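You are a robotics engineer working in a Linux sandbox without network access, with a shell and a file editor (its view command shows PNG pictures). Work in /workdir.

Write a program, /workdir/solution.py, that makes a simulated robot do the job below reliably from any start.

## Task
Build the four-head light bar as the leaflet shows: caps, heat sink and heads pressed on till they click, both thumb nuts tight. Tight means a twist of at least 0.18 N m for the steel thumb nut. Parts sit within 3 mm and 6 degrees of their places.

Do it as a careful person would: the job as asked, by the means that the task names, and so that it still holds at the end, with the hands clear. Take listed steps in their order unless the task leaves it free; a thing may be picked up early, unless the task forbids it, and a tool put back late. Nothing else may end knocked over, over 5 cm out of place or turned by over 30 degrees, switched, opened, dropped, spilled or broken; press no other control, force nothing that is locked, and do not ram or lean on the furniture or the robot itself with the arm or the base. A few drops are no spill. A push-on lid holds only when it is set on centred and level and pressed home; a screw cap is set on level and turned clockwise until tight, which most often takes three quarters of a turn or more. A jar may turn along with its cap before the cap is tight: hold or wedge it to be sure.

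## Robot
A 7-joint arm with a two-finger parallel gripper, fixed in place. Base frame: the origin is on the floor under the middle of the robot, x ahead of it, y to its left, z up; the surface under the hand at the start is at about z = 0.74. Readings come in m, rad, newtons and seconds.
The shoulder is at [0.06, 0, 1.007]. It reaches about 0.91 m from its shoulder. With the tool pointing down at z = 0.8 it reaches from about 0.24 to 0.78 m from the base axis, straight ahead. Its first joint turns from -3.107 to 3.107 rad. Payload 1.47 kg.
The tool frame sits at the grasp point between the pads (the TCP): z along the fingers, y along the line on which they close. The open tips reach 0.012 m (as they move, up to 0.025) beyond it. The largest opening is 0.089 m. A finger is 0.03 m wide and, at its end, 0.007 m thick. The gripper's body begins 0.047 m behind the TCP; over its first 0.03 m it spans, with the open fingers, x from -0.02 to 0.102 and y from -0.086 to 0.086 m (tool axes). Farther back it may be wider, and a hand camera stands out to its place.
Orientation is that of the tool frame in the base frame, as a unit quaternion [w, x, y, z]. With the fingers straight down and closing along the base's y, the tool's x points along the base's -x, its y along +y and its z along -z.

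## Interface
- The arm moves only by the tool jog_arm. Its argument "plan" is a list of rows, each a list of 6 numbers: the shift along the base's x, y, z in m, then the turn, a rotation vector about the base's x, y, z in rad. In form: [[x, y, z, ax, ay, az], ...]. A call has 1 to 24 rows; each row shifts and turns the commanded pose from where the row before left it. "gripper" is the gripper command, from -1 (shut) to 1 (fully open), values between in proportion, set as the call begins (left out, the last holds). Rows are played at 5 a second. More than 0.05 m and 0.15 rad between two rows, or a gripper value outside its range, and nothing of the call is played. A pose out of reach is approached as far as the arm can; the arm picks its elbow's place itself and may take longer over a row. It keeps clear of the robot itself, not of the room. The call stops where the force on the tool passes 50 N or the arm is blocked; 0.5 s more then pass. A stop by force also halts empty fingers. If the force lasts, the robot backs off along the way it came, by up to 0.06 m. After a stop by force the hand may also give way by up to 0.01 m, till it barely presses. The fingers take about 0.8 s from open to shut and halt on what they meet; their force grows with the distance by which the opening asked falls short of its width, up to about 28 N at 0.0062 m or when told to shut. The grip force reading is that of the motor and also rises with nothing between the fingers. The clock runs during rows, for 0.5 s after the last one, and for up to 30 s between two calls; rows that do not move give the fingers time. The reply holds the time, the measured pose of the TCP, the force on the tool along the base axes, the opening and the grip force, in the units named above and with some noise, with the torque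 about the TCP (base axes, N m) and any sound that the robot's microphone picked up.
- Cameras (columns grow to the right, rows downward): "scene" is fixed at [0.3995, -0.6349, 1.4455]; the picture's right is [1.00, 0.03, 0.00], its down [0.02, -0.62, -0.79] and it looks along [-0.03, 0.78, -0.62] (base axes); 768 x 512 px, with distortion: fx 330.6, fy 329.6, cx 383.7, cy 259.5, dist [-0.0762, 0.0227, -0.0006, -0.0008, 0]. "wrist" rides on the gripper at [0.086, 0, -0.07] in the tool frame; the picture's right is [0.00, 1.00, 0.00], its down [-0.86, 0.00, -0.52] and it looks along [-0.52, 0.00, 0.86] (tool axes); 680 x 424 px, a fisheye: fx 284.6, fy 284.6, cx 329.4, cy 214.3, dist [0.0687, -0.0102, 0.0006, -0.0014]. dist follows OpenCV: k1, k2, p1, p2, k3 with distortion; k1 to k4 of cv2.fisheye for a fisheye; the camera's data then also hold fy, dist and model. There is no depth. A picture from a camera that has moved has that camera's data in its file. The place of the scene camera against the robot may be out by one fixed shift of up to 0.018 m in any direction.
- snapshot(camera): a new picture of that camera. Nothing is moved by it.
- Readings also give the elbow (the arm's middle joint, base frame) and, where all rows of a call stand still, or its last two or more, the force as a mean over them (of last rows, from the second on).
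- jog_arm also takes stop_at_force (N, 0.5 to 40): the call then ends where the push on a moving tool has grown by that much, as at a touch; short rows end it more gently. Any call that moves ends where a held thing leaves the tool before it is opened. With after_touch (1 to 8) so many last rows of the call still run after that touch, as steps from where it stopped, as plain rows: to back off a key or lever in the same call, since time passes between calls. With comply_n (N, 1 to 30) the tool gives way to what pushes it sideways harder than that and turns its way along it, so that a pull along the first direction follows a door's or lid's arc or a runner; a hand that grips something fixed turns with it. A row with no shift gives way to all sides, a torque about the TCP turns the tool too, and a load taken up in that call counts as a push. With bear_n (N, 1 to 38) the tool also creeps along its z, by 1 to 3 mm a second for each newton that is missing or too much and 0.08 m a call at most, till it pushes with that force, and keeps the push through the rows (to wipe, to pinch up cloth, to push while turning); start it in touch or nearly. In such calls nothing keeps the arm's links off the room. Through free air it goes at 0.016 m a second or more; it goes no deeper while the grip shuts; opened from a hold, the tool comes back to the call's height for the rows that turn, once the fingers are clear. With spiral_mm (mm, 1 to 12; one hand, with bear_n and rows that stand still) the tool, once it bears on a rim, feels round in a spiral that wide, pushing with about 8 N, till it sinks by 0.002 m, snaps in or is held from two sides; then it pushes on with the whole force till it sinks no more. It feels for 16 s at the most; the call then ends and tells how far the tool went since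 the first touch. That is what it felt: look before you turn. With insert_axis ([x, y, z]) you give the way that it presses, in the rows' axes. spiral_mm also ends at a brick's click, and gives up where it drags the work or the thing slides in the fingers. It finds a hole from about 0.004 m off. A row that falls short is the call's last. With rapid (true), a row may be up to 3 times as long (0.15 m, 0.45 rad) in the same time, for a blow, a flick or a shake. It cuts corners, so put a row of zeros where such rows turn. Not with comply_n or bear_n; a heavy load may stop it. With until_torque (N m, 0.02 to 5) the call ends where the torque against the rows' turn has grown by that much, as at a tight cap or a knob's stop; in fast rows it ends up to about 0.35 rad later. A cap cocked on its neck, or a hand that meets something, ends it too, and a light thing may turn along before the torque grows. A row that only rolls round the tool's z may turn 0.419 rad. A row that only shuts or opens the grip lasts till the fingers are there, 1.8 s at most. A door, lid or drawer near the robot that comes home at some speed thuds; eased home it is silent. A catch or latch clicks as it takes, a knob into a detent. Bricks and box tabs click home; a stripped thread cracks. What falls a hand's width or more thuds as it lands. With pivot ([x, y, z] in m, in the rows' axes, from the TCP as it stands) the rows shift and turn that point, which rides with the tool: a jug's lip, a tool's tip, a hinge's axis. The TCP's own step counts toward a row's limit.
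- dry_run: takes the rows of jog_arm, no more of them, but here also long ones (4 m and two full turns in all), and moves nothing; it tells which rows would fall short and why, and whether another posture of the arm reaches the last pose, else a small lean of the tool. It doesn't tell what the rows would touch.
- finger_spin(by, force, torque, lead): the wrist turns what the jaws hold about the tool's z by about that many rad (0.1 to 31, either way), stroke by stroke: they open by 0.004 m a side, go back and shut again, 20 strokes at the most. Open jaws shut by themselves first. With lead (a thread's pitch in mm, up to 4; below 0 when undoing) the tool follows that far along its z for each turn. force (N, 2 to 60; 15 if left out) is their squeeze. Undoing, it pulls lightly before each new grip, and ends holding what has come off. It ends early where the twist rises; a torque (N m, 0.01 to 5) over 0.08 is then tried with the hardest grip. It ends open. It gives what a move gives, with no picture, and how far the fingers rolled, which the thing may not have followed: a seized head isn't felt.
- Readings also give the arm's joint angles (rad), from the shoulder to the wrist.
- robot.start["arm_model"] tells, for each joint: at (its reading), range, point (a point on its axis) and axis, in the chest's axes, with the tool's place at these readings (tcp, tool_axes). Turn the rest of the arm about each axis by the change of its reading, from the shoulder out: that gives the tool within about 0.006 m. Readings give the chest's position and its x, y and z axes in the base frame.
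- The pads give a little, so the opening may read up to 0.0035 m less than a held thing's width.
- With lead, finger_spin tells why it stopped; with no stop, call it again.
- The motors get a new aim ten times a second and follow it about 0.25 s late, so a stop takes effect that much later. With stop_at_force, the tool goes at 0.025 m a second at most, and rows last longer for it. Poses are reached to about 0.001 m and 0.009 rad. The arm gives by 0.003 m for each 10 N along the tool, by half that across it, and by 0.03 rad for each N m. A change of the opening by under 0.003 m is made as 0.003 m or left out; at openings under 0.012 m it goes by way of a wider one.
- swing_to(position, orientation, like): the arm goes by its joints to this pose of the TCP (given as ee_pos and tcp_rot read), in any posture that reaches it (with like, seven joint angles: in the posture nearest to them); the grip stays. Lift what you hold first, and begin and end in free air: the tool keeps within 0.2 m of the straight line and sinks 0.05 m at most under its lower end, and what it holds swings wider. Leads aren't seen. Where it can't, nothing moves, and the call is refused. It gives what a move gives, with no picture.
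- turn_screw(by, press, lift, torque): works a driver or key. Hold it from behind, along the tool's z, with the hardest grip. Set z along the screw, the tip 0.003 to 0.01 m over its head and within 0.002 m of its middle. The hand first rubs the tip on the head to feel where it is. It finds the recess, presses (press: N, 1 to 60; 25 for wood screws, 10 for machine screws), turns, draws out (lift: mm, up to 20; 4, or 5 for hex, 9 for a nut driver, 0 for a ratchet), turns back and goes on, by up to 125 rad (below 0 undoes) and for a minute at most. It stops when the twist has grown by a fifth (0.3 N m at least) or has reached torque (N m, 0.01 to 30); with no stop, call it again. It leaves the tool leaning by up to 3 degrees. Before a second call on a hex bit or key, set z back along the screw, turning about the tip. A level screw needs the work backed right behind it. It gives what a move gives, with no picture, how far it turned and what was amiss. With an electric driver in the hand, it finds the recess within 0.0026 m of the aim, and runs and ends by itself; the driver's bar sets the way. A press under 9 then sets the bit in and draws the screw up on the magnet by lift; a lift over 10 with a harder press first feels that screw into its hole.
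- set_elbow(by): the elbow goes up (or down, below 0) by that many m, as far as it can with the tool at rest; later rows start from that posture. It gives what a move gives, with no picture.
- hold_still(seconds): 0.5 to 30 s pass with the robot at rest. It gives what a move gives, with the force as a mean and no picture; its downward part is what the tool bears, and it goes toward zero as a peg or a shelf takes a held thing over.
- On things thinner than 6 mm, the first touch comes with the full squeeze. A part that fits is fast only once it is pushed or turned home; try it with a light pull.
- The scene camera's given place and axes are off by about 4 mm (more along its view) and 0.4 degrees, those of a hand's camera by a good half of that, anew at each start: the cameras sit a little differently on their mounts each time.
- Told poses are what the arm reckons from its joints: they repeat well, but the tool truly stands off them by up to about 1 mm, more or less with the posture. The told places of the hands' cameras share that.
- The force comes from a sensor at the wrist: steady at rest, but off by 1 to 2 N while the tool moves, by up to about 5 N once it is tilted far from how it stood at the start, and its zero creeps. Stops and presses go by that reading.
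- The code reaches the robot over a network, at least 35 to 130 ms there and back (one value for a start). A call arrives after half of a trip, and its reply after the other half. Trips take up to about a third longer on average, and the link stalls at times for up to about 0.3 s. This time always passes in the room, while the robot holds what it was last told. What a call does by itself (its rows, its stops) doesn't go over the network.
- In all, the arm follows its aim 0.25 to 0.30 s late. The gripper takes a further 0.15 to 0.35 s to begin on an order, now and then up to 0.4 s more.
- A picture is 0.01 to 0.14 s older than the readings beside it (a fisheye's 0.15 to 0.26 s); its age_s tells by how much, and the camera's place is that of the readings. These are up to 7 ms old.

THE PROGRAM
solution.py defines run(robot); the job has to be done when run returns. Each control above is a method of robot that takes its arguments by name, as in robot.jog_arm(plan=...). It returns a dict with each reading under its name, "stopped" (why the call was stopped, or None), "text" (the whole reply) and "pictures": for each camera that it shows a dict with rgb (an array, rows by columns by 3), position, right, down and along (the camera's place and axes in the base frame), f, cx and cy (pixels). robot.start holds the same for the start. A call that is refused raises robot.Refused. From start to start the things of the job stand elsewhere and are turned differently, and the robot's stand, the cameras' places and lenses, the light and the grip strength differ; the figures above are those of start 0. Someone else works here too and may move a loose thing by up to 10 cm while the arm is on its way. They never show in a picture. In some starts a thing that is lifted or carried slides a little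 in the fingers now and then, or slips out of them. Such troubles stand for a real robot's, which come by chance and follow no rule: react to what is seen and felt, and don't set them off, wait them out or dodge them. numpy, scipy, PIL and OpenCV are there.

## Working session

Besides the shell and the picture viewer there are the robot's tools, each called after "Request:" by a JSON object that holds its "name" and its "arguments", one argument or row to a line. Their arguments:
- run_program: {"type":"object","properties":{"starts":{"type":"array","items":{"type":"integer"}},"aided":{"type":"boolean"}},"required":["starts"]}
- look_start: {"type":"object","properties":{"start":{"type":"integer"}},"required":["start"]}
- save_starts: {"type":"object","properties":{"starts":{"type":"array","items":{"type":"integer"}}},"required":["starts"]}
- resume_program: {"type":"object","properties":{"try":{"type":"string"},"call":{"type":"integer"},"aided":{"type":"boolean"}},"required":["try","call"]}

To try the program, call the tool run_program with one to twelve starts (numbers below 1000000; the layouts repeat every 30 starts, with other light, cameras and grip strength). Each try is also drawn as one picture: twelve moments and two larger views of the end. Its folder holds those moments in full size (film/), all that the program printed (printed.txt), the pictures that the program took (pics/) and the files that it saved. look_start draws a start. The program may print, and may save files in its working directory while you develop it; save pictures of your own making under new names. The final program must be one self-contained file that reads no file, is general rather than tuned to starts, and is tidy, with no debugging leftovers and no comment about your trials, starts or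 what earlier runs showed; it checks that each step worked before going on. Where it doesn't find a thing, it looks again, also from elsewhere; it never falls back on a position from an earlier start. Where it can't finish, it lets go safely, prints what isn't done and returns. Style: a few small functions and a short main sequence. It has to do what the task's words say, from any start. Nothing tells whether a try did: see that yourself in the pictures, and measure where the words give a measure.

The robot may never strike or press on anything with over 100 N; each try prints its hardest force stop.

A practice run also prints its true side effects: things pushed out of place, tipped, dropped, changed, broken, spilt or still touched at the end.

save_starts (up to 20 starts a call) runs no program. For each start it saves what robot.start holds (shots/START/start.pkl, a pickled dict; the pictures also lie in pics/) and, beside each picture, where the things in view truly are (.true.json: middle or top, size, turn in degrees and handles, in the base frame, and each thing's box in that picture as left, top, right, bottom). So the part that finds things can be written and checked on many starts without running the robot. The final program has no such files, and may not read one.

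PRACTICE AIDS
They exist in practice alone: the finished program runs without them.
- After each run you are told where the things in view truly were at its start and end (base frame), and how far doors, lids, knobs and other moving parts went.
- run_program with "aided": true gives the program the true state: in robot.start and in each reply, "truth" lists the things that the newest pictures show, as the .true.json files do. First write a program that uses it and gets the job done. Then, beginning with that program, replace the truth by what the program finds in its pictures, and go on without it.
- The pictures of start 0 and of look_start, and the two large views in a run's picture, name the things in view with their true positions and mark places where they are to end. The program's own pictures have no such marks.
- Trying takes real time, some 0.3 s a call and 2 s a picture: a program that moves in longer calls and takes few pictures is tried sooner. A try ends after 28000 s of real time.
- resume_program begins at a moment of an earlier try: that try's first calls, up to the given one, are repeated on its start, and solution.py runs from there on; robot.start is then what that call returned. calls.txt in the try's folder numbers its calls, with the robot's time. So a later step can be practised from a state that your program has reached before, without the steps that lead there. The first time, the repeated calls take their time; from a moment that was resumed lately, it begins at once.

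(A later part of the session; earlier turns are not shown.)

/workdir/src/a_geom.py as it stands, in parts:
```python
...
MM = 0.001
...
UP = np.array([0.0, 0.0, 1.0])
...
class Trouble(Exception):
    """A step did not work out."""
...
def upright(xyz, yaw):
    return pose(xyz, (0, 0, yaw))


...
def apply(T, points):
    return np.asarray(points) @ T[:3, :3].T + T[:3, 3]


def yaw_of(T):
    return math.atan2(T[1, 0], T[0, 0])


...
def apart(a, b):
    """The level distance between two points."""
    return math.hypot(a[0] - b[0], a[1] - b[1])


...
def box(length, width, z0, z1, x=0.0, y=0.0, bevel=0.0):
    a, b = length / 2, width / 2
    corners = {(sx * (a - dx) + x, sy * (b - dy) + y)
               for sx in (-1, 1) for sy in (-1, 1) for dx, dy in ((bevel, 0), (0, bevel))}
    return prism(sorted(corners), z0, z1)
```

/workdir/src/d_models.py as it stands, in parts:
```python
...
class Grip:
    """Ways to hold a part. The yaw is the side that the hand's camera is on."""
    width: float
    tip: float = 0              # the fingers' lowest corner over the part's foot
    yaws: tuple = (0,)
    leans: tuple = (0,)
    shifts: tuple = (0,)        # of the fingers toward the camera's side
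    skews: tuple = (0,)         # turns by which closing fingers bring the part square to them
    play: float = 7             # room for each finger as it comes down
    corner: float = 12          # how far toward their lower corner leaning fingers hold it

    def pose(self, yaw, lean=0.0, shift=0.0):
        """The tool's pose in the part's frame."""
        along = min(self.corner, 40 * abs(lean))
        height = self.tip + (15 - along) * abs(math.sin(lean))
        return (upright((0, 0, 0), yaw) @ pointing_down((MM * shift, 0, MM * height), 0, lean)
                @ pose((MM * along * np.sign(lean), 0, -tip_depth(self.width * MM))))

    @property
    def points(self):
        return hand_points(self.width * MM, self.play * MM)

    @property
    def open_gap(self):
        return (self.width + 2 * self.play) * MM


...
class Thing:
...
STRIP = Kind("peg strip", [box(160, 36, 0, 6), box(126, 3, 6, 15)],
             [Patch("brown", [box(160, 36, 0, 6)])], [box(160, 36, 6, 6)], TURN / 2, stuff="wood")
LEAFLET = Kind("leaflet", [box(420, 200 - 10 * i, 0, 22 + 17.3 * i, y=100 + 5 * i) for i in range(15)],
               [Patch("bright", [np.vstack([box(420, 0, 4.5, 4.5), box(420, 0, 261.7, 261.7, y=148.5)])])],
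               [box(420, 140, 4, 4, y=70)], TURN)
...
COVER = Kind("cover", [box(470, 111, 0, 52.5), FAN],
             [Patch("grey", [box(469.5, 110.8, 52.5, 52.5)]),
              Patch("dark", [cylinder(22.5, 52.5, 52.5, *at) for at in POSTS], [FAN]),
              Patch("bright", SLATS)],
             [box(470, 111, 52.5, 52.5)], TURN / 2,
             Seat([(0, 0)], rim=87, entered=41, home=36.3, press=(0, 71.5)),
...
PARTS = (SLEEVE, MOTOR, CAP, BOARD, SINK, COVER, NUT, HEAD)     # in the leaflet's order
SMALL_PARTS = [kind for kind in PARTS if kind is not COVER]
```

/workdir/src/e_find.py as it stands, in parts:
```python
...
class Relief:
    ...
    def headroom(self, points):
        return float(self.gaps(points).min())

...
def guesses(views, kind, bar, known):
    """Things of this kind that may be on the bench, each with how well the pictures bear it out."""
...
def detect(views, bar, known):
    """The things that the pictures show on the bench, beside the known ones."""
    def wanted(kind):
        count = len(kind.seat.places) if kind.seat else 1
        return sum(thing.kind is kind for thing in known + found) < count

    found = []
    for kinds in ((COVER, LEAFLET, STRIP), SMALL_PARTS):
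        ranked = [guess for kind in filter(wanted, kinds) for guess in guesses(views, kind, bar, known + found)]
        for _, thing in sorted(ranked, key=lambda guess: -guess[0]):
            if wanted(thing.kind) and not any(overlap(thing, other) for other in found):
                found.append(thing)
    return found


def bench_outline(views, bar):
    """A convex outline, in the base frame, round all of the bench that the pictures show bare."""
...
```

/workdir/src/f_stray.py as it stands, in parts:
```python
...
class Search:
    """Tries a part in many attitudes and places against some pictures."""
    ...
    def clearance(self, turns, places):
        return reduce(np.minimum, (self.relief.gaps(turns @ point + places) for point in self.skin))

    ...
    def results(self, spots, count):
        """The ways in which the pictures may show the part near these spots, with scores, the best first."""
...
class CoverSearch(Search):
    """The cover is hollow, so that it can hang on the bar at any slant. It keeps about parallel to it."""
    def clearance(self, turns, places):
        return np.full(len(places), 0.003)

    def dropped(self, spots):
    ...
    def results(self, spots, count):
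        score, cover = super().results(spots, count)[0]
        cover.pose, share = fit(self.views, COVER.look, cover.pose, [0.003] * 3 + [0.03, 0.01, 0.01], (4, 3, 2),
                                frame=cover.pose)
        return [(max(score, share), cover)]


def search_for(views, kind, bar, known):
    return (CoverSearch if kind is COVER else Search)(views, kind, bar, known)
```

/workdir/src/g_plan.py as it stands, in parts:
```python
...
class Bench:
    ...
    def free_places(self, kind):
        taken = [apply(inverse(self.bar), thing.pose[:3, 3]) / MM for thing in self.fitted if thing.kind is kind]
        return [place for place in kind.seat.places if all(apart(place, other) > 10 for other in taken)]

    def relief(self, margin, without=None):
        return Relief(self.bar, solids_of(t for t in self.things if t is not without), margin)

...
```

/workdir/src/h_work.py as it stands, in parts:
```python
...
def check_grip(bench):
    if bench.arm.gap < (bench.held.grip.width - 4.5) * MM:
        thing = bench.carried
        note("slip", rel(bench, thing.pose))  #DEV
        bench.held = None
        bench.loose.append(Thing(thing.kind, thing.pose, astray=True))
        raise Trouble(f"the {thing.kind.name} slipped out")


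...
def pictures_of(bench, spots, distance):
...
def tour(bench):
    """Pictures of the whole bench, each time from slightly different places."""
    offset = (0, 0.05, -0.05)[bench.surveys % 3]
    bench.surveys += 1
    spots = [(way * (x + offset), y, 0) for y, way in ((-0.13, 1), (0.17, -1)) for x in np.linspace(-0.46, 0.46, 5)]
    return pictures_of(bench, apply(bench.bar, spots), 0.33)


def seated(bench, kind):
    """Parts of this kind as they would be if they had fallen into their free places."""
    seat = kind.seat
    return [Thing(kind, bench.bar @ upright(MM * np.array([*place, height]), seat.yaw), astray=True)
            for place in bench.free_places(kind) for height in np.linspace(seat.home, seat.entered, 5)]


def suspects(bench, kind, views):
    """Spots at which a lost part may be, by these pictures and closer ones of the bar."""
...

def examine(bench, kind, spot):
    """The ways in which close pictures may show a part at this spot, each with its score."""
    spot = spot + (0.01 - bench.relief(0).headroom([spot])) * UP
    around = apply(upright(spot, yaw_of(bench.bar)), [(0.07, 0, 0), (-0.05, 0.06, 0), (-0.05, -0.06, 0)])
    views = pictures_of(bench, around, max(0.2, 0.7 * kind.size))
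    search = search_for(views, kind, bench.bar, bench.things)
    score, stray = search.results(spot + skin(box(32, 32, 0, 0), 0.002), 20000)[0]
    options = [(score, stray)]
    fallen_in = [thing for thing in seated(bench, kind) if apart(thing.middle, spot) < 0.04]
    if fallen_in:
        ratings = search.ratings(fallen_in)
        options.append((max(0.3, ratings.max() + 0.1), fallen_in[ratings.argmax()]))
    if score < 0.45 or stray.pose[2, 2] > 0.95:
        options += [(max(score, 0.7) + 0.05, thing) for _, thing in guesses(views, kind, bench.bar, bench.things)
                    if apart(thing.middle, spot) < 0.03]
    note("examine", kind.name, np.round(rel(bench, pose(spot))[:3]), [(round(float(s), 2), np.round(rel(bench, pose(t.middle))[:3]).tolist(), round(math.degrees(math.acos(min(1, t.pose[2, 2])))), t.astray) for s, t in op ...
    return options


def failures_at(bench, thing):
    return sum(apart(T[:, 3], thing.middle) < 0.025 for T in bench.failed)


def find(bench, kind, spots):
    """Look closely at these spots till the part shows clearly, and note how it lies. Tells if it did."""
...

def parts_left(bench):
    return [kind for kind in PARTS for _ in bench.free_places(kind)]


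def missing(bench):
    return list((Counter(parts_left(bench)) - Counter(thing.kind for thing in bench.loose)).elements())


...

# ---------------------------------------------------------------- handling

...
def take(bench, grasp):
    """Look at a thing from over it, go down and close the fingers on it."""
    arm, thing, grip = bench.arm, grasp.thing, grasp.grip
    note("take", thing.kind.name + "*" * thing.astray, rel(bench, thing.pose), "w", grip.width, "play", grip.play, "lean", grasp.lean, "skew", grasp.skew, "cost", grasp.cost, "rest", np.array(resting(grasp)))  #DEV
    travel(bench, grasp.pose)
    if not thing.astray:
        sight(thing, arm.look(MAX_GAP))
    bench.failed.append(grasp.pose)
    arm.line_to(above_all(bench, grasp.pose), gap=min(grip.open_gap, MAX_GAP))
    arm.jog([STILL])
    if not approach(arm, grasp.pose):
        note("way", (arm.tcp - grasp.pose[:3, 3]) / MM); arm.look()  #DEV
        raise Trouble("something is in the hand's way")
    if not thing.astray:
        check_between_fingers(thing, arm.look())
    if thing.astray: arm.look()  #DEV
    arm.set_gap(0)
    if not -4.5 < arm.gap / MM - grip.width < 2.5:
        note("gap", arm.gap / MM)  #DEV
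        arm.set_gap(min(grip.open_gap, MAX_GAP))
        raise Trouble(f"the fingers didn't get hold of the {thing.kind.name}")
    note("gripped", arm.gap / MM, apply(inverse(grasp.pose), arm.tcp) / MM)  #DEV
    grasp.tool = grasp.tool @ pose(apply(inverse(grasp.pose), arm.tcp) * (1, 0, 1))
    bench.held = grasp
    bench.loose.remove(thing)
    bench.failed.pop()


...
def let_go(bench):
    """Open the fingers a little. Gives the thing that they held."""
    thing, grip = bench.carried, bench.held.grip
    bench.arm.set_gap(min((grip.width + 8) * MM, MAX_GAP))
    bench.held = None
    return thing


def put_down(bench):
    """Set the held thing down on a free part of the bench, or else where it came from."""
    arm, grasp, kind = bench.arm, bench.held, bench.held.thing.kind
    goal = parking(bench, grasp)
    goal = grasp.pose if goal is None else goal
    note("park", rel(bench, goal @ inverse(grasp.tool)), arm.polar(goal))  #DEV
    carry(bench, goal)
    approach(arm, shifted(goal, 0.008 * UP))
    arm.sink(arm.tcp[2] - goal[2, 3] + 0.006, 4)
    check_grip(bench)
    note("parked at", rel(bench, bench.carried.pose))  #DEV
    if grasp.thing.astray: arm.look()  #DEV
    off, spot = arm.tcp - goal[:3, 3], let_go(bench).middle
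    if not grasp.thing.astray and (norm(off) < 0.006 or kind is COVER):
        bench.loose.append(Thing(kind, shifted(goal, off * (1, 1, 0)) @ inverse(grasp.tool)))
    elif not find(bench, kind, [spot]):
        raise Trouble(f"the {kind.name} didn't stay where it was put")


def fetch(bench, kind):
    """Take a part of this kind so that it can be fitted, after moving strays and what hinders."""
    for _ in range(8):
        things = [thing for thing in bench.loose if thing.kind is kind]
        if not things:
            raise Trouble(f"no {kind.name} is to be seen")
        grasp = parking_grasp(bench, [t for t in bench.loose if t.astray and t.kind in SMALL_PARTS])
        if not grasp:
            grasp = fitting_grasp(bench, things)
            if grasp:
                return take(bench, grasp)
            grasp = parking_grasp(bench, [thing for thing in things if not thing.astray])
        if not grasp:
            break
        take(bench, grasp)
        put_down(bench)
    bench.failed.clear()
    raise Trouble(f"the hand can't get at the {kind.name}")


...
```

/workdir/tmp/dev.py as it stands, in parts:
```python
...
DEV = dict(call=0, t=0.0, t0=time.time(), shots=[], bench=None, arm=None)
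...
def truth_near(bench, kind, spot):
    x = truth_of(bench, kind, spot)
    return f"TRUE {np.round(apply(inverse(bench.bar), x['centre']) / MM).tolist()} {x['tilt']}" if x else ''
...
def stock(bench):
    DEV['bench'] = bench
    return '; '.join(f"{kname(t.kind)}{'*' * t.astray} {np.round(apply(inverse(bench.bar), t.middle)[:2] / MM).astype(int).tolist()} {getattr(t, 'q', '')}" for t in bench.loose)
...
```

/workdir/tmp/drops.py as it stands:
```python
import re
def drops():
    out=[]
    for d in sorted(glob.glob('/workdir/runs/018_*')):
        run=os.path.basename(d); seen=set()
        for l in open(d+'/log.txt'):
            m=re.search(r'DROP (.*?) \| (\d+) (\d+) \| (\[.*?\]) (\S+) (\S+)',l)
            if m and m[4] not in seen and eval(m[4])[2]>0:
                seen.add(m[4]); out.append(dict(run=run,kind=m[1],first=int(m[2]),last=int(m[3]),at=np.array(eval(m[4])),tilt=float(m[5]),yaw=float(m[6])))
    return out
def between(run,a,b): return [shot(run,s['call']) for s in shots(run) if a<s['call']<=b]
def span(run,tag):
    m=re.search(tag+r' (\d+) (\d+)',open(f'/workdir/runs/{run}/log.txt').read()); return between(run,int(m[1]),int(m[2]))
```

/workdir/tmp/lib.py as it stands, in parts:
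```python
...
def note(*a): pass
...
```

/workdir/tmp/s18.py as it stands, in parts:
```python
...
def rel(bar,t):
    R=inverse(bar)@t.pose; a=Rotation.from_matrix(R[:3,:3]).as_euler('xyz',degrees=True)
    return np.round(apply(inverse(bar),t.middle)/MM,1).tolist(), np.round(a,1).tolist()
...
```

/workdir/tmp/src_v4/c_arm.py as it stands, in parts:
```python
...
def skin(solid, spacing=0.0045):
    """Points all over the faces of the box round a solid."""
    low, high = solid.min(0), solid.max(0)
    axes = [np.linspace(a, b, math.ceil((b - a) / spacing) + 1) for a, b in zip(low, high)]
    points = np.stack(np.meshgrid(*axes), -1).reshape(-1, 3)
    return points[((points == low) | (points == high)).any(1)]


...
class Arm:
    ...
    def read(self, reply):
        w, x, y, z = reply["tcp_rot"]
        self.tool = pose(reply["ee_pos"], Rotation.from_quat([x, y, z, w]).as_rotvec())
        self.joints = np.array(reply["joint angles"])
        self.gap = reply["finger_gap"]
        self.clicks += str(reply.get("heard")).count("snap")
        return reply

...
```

```bash
cd /workdir; cp -r src tmp/src_v5; python - <<'EOF'
import re
p='src/h_work.py'; s=open(p).read()

s=s.replace('''    if bench.arm.gap < (bench.held.grip.width - 4.5) * MM:''','''    if bench.arm.gap < (bench.held.grip.width - 9) * MM:''')
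s=s.replace('''    if not -4.5 < arm.gap / MM - grip.width < 2.5:''','''    if not (-8 if thing.astray else -4.5) < arm.gap / MM - grip.width < 2.5:''')

s=s.replace('''    """Parts of this kind as they would be if they had fallen into their free places."""
    seat = kind.seat
    return [Thing(kind, bench.bar @ upright(MM * np.array([*place, height]), seat.yaw), astray=True)
            for place in bench.free_places(kind) for height in np.linspace(seat.home, seat.entered, 5)]
''','''    """The part that is due as it would be if it had fallen into one of its free places."""
    seat, places = kind.seat, bench.free_places(kind) if kind is bench.due[0] else []
    return [Thing(kind, bench.bar @ upright(MM * np.array([*place, height]), seat.yaw), astray=True)
            for place in places for height in np.linspace(seat.home, seat.entered, 5)]
''')

a=s.index('def examine('); b=s.index('def failures_at(')
s=s[:a]+'''def close_pictures(bench, kind, spot):
    around = apply(upright(spot, yaw_of(bench.bar)), [(0.07, 0, 0), (-0.05, 0.06, 0), (-0.05, -0.06, 0)])
    return pictures_of(bench, around, max(0.2, 0.7 * kind.size))


def standing_at(bench, kind, spot, views):
    """The part that these pictures show upright on the bench near this spot, or None."""
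    near = [(score, thing) for score, thing in guesses(views, kind, bench.bar, bench.things)
            if apart(thing.middle, spot) < 0.03]
    return max(near, key=lambda guess: guess[0])[1] if near else None


def examine(bench, kind, spot):
    """The ways in which close pictures may show a part at this spot, each with its score."""
    spot = spot + (0.01 - bench.relief(0).headroom([spot])) * UP
    views = close_pictures(bench, kind, spot)
    search = search_for(views, kind, bench.bar, bench.things)
    score, stray = search.results(spot + skin(box(32, 32, 0, 0), 0.002), 20000)[0]
    options = [(score, stray)]
    fallen_in = [thing for thing in seated(bench, kind) if apart(thing.middle, spot) < 0.04]
    if fallen_in:
        ratings = search.ratings(fallen_in)
        options.append((max(0.3, ratings.max() + 0.1), fallen_in[ratings.argmax()]))
    standing = (score < 0.45 or stray.pose[2, 2] > 0.95) and standing_at(bench, kind, spot, views)
    if standing:
        options.append((max(score, 0.7) + 0.05, standing))
    note("examine", kind.name, np.round(rel(bench, pose(spot))[:3]), [(round(float(s), 2), np.round(rel(bench, pose(t.middle))[:3]).tolist(), round(math.degrees(math.acos(min(1, t.pose[2, 2])))), t.astray) for s, t in options[:1] + sorted(options[1:], key=lambda o: -o[0])[:1]], truth_near(bench, kind, spot))  #DEV
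    return options


'''+s[b:]

a=s.index('def parts_left('); b=s.index('# ---------------------------------------------------------------- handling')
s=s[:a]+'''def account_for(bench, kind, before, views):
    """Look closer at the parts of a kind that have moved, and search for those that are missing."""
    def among(thing, others):
        return any(other.kind is kind and apart(other.middle, thing.middle) < 0.008 for other in others)

    standing = [old for old in before if not old.astray]
    moved = [thing for thing in bench.loose if before and thing.kind is kind
             and (failures_at(bench, thing) or not among(thing, standing))]
    bench.loose = [thing for thing in bench.loose if thing not in moved]
    for _ in range(bench.due.count(kind) - sum(thing.kind is kind for thing in bench.loose)):
        hints = [thing for thing in moved + before if not among(thing, bench.loose)]
        if hints and hints[0] in standing and kind is not bench.due[0]:
            bench.loose.append(hints[0])
        else:
            find(bench, kind, itertools.chain((hint.middle for hint in hints), suspects(bench, kind, views)))


def take_stock(bench, views):
    """Find all loose things anew, looking again if one is missing. The larger ones may hide the smaller."""
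    before = bench.loose
    scenery = [thing for thing in before if not thing.kind.seat]
    bench.loose = detect(views, bench.bar, bench.fitted + scenery) + scenery
    if len(bench.loose) < len(bench.due) + len(SCENERY):
        note("short", stock(bench))  #DEV
        views = views + tour(bench)
        bench.loose = detect(views, bench.bar, bench.fitted + scenery) + scenery
    bench.outline = bench_outline(views, bench.bar)
    for kind in sorted(PARTS, key=lambda kind: -kind.size):
        account_for(bench, kind, [thing for thing in before if thing.kind is kind], views)
    note("stock", stock(bench))  #DEV


'''+s[b:]

a=s.index('    off, spot = arm.tcp - goal'); b=s.index('def fetch(')
s=s[:a]+'''    spot = let_go(bench).middle
    thing = not grasp.thing.astray and standing_at(bench, kind, spot, close_pictures(bench, kind, spot))
    note("refound", thing and rel(bench, thing.pose))  #DEV
    if thing:
        bench.loose.append(thing)
    elif not find(bench, kind, [spot]):
        raise Trouble(f"the {kind.name} didn't stay where it was put")


'''+s[b:]
s=s.replace('parts_left(bench)','bench.due')
open(p,'w').write(s)

p='src/g_plan.py'; s=open(p).read()
s=s.replace('''    @property
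    def ceiling(self):''','''    @property
    def due(self):
        """The kind of each part that is still to be fitted, in the leaflet's order."""
        return [kind for kind in PARTS for _ in self.free_places(kind)]

    @property
    def ceiling(self):''')
open(p,'w').write(s)

p='src/d_models.py'; s=open(p).read()
s=s.replace('''SMALL_PARTS = [kind for kind in PARTS if kind is not COVER]
''','''SMALL_PARTS = [kind for kind in PARTS if kind is not COVER]
SCENERY = (LEAFLET, STRIP)
''')
open(p,'w').write(s)

p='src/e_find.py'; s=open(p).read()
s=s.replace('((COVER, LEAFLET, STRIP), SMALL_PARTS)','((COVER, *SCENERY), SMALL_PARTS)')
open(p,'w').write(s)

p='src/f_stray.py'; s=open(p).read()
s=s.replace('''        return np.full(len(places), 0.003)
''','''        return np.minimum(super().clearance(turns, places), 0.003)
''')
s=s.replace('''    return (CoverSearch if kind is COVER else Search)(views, kind, bar, known)
''','''    return CoverSearch(views, kind, bar, []) if kind is COVER else Search(views, kind, bar, known)
''')
open(p,'w').write(s)
EOF
grep -n "parts_left\|missing(" src/*.py tmp/dev.py tmp/exp_*.py; bash tmp/build.sh dev; cat tmp/lib.py | head -50; cat tmp/s18.py
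```

```text
import glob, pickle, json, sys, os
for _f in sorted(glob.glob('/workdir/src/[a-y]_*.py')): exec(compile(open(_f).read(),_f,'exec'))
def ld(f,cam='wrist'): return pickle.load(open(f,'rb'))['pictures'][cam]
NOM=np.eye(4); _a=np.array([-0.5172,0,0.8558]); NOM[:3]=np.c_[[0,1,0],np.cross(_a,[0,1,0]),_a,[0.086,0,-0.07]]
def draw(view,edges,T,zoom=3,crop=None,gamma=0.7):
    im=(255*(view.rgb[:,:,::-1]/255.)**gamma).astype(np.uint8)
    im=cv2.resize(im,None,fx=zoom,fy=zoom,interpolation=cv2.INTER_CUBIC)
    px=view.project(apply(T,edges.points)); m=edges.misses(T)
    for p,s,e in zip(px,edges.strength,m):
        cv2.circle(im,tuple(np.round(((p+0.5)*zoom-0.5)*8).astype(int)),8,(0,255,0) if s>0.3 and abs(e)<1 else (0,0,255),-1,shift=3)
    if crop is not None:
        c=((px.mean(0) if len(px) else np.array([340,212]))*zoom).astype(int); im=cv2.getRectSubPix(im,(crop,crop),(float(c[0]),float(c[1])))
    return im
def grid(ims,n):
    ims=list(ims)
    while len(ims)%n: ims.append(np.zeros_like(ims[0]))
    return np.vstack([np.hstack(ims[i:i+n]) for i in range(0,len(ims),n)])
def load_views(path,mount=np.eye(4)):
    rec=pickle.load(open(path,'rb'))
    return rec,[View(r['pic'],mount,[apply(r['tool'],s) for s in fingers(FINGER_AS_SEEN,r["gap"])+PALM_AS_SEEN]) for r in rec]
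def ortho(view,T,z,half=(55,55),ppm=5,gamma=0.7,step=10):
    """T-frame plane at height z(mm); x right, y up"""
    xs=np.arange(-half[0],half[0],1/ppm); ys=np.arange(half[1],-half[1],-1/ppm)
    X,Y=np.meshgrid(xs,ys); P=apply(T,np.stack([X,Y,0*X+z],-1)*MM)
    m=view.project(P).astype(np.float32)
    im=cv2.remap(view.rgb[:,:,::-1].copy(),m,None,cv2.INTER_CUBIC)
    im=(255*(im/255.)**gamma).astype(np.uint8)
    if step:
      for x in range(-500,501,step):
        for y in range(-500,501,step):
            if abs(x)<half[0] and abs(y)<half[1]:
                cv2.drawMarker(im,(int(round((x+half[0])*ppm)),int(round((half[1]-y)*ppm))),(255,0,255) if x and y else (0,255,255),0,5,1)
    return im
def zoom(view,P,half=60,k=5,gamma=0.7,solids=(),color=(0,255,255)):
    c=np.round(view.project(np.array(P))).astype(int)
    im=cv2.getRectSubPix(view.rgb[:,:,::-1].copy(),(2*half+1,2*half+1),(float(c[0]),float(c[1])))
    im=cv2.resize((255*(im/255.)**gamma).astype(np.uint8),None,fx=k,fy=k,interpolation=cv2.INTER_CUBIC)
    for s in solids:
        px=view.outline(s)[1]; q=(px-c+half+0.5)*k-0.5
        cv2.polylines(im,[np.round(q*8).astype(np.int32)],True,color,1,cv2.LINE_AA,shift=3)
    return im
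def load_rec(path):
    rec=pickle.load(open(path,'rb'))
    return rec,[View(r['pic'],r['mount'],[apply(r['tool'],s) for s in fingers(FINGER_AS_SEEN,r["gap"])+PALM_AS_SEEN]) for r in rec]
from PIL import Image
def kname(k): return k.name
KINDS={kname(k):k for k in (*PARTS,BAR,STRIP,LEAFLET)}
def note(*a): pass
_shots={}
def shots(run):
exec(open('/workdir/tmp/lib.py').read()); exec(open('/workdir/tmp/drops.py').read())
import time, types
from multiprocessing import Pool
def rel(bar,t):
    R=inverse(bar)@t.pose; a=Rotation.from_matrix(R[:3,:3]).as_euler('xyz',degrees=True)
    return np.round(apply(inverse(bar),t.middle)/MM,1).tolist(), np.round(a,1).tolist()
def one(s):
    run=f'020_start{s}'; log=open(f'/workdir/runs/{run}/log.txt').read()
    c=int(re.search(r'#(\d+) \S+ TROUBLE the cover slipped',log)[1])
    vs=between(run,c,c+33)[:10]; v=vs[0]
    tr=[t for x in vs for t in x.s['truth'] if 'cover' in t['name']][0]; P=np.array(tr['centre'])
    slip=np.array(eval(re.search(r' slip (\[.*?\])',log)[1]))[:3]*MM
    known=[t for t in v.fitted+v.loose if t.kind is not COVER]
    out=f"{s} true {np.round(apply(inverse(v.bar),P)/MM)}"
    for name,spots,n,views in (('near',apply(v.bar,slip)+skin(box(32,32,0,0),0.002),20000,sorted(vs,key=lambda x:-x.clarity(P))[:3]),('wide',apply(v.bar,np.random.default_rng(0).uniform((-0.25,-0.12,0),(0.25,0.12,0),(3000,3))),100000,vs)):
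        t=time.time(); sc,th=search_for(views,COVER,v.bar,known).results(spots,n)[0]
        T,share=fit(views[:],COVER.look,th.pose,[0.003]*3+[0.03,0.01,0.01],(4,3,2),frame=th.pose)
        out+=f"\n   {name} {sc:.2f} {rel(v.bar,th)} fit {share:.2f} {rel(v.bar,Thing(COVER,T))} {time.time()-t:.0f}s"
    return out
with Pool(2) as p:
    for l in p.imap(one,(149,152,155,161,158)): print(l,flush=True)
```

```bash
cd /workdir; export OMP_NUM_THREADS=1 OPENBLAS_NUM_THREADS=1; timeout 500 python tmp/s18.py; timeout 300 python tmp/s17.py
```

```text
149 true [ -4. -38.  76.]
   near 0.45 ([-4.5, -39.3, 76.0], [44.9, 0.2, -0.0]) fit 0.45 ([-4.5, -39.3, 76.0], [44.9, 0.2, -0.0]) 15s
   wide 0.73 ([-4.6, -39.2, 76.3], [44.9, 0.1, -0.0]) fit 0.40 ([-4.6, -39.2, 76.3], [44.9, 0.1, -0.0]) 33s
152 true [ 4. 39. 76.]
   near 0.53 ([3.5, 39.6, 76.4], [-45.0, 0.0, -0.0]) fit 0.53 ([3.5, 39.6, 76.4], [-45.0, 0.0, -0.0]) 16s
   wide 0.50 ([3.5, 39.4, 76.3], [-44.9, 0.0, 0.0]) fit 0.50 ([3.5, 39.4, 76.3], [-44.9, 0.0, 0.0]) 33s
155 true [-27.  40.  76.]
   near 0.56 ([-27.8, 39.5, 76.3], [-45.0, 0.1, 0.1]) fit 0.57 ([-27.8, 39.5, 76.3], [-45.0, 0.1, 0.1]) 12s
   wide 0.66 ([-27.7, 39.4, 76.2], [-44.9, 0.0, 0.1]) fit 0.50 ([-27.7, 39.4, 76.2], [-44.9, 0.0, 0.1]) 34s
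161 true [ 18. -39.  76.]
   near 0.38 ([18.2, -39.5, 76.4], [44.8, 0.0, 0.0]) fit 0.38 ([18.2, -39.5, 76.4], [44.8, 0.0, 0.0]) 11s
   wide 0.56 ([18.3, -39.6, 76.1], [44.7, 0.1, -0.0]) fit 0.35 ([18.3, -39.6, 76.1], [44.7, 0.1, -0.0]) 33s
158 true [ 1.  0. 71.]
   near 0.79 ([0.7, 0.3, 72.9], [0.1, 0.0, -0.1]) fit 0.79 ([0.7, 0.3, 72.9], [0.1, 0.0, -0.1]) 10s
   wide 0.69 ([0.7, 0.2, 72.8], [-0.2, 0.0, -0.1]) fit 0.69 ([0.7, 0.2, 72.8], [-0.2, 0.0, -0.1]) 25s
0s peak106 anon48 file47 ('start',)
14s peak154 anon102 file52 ('short', [])
42s peak221 anon147 file54 ('examine', 'thumb nut', array([221.,  14.,  99.]), [(0.11, [225.0, -6.0, 103.0], 77, True)], '')
86s peak280 anon202 file54 ('suspects', 'thumb nut', [(0.42, [279.0, 17.0, 12.0]), (0.26, [154.0, 3.0, 116.0]), (0.23, [-54.0, -0.0, 115.0]), (0.22, [-156.0, 0.0, 108.0])])
97s peak280 anon181 file54 ('examine', 'thumb nut', array([279.,  17.,  10.]), [(0.32, [278.0, 16.0, 14.0], 92, True)], '')
106s peak280 anon184 file54 ('examine', 'thumb nut', array([154.,   3., 115.]), [(0.09, [165.0, 7.0, 116.0], 88, True)], '')
112s peak280 anon182 file54 ('examine', 'thumb nut', array([-54.,  -0., 115.]), [(-0.19, [-42.0, -26.0, 100.0], 24, True)], '')
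116s peak280 anon184 file54 ('examine', 'thumb nut', array([-156.,    0.,  115.]), [(-0.3, [-163.0, 6.0, 112.0], 19, True)], '')
116s peak280 anon184 file54 ('stock', [('thumb nut', True)])
130s peak280 anon177 file55 ('grasp', True)
```

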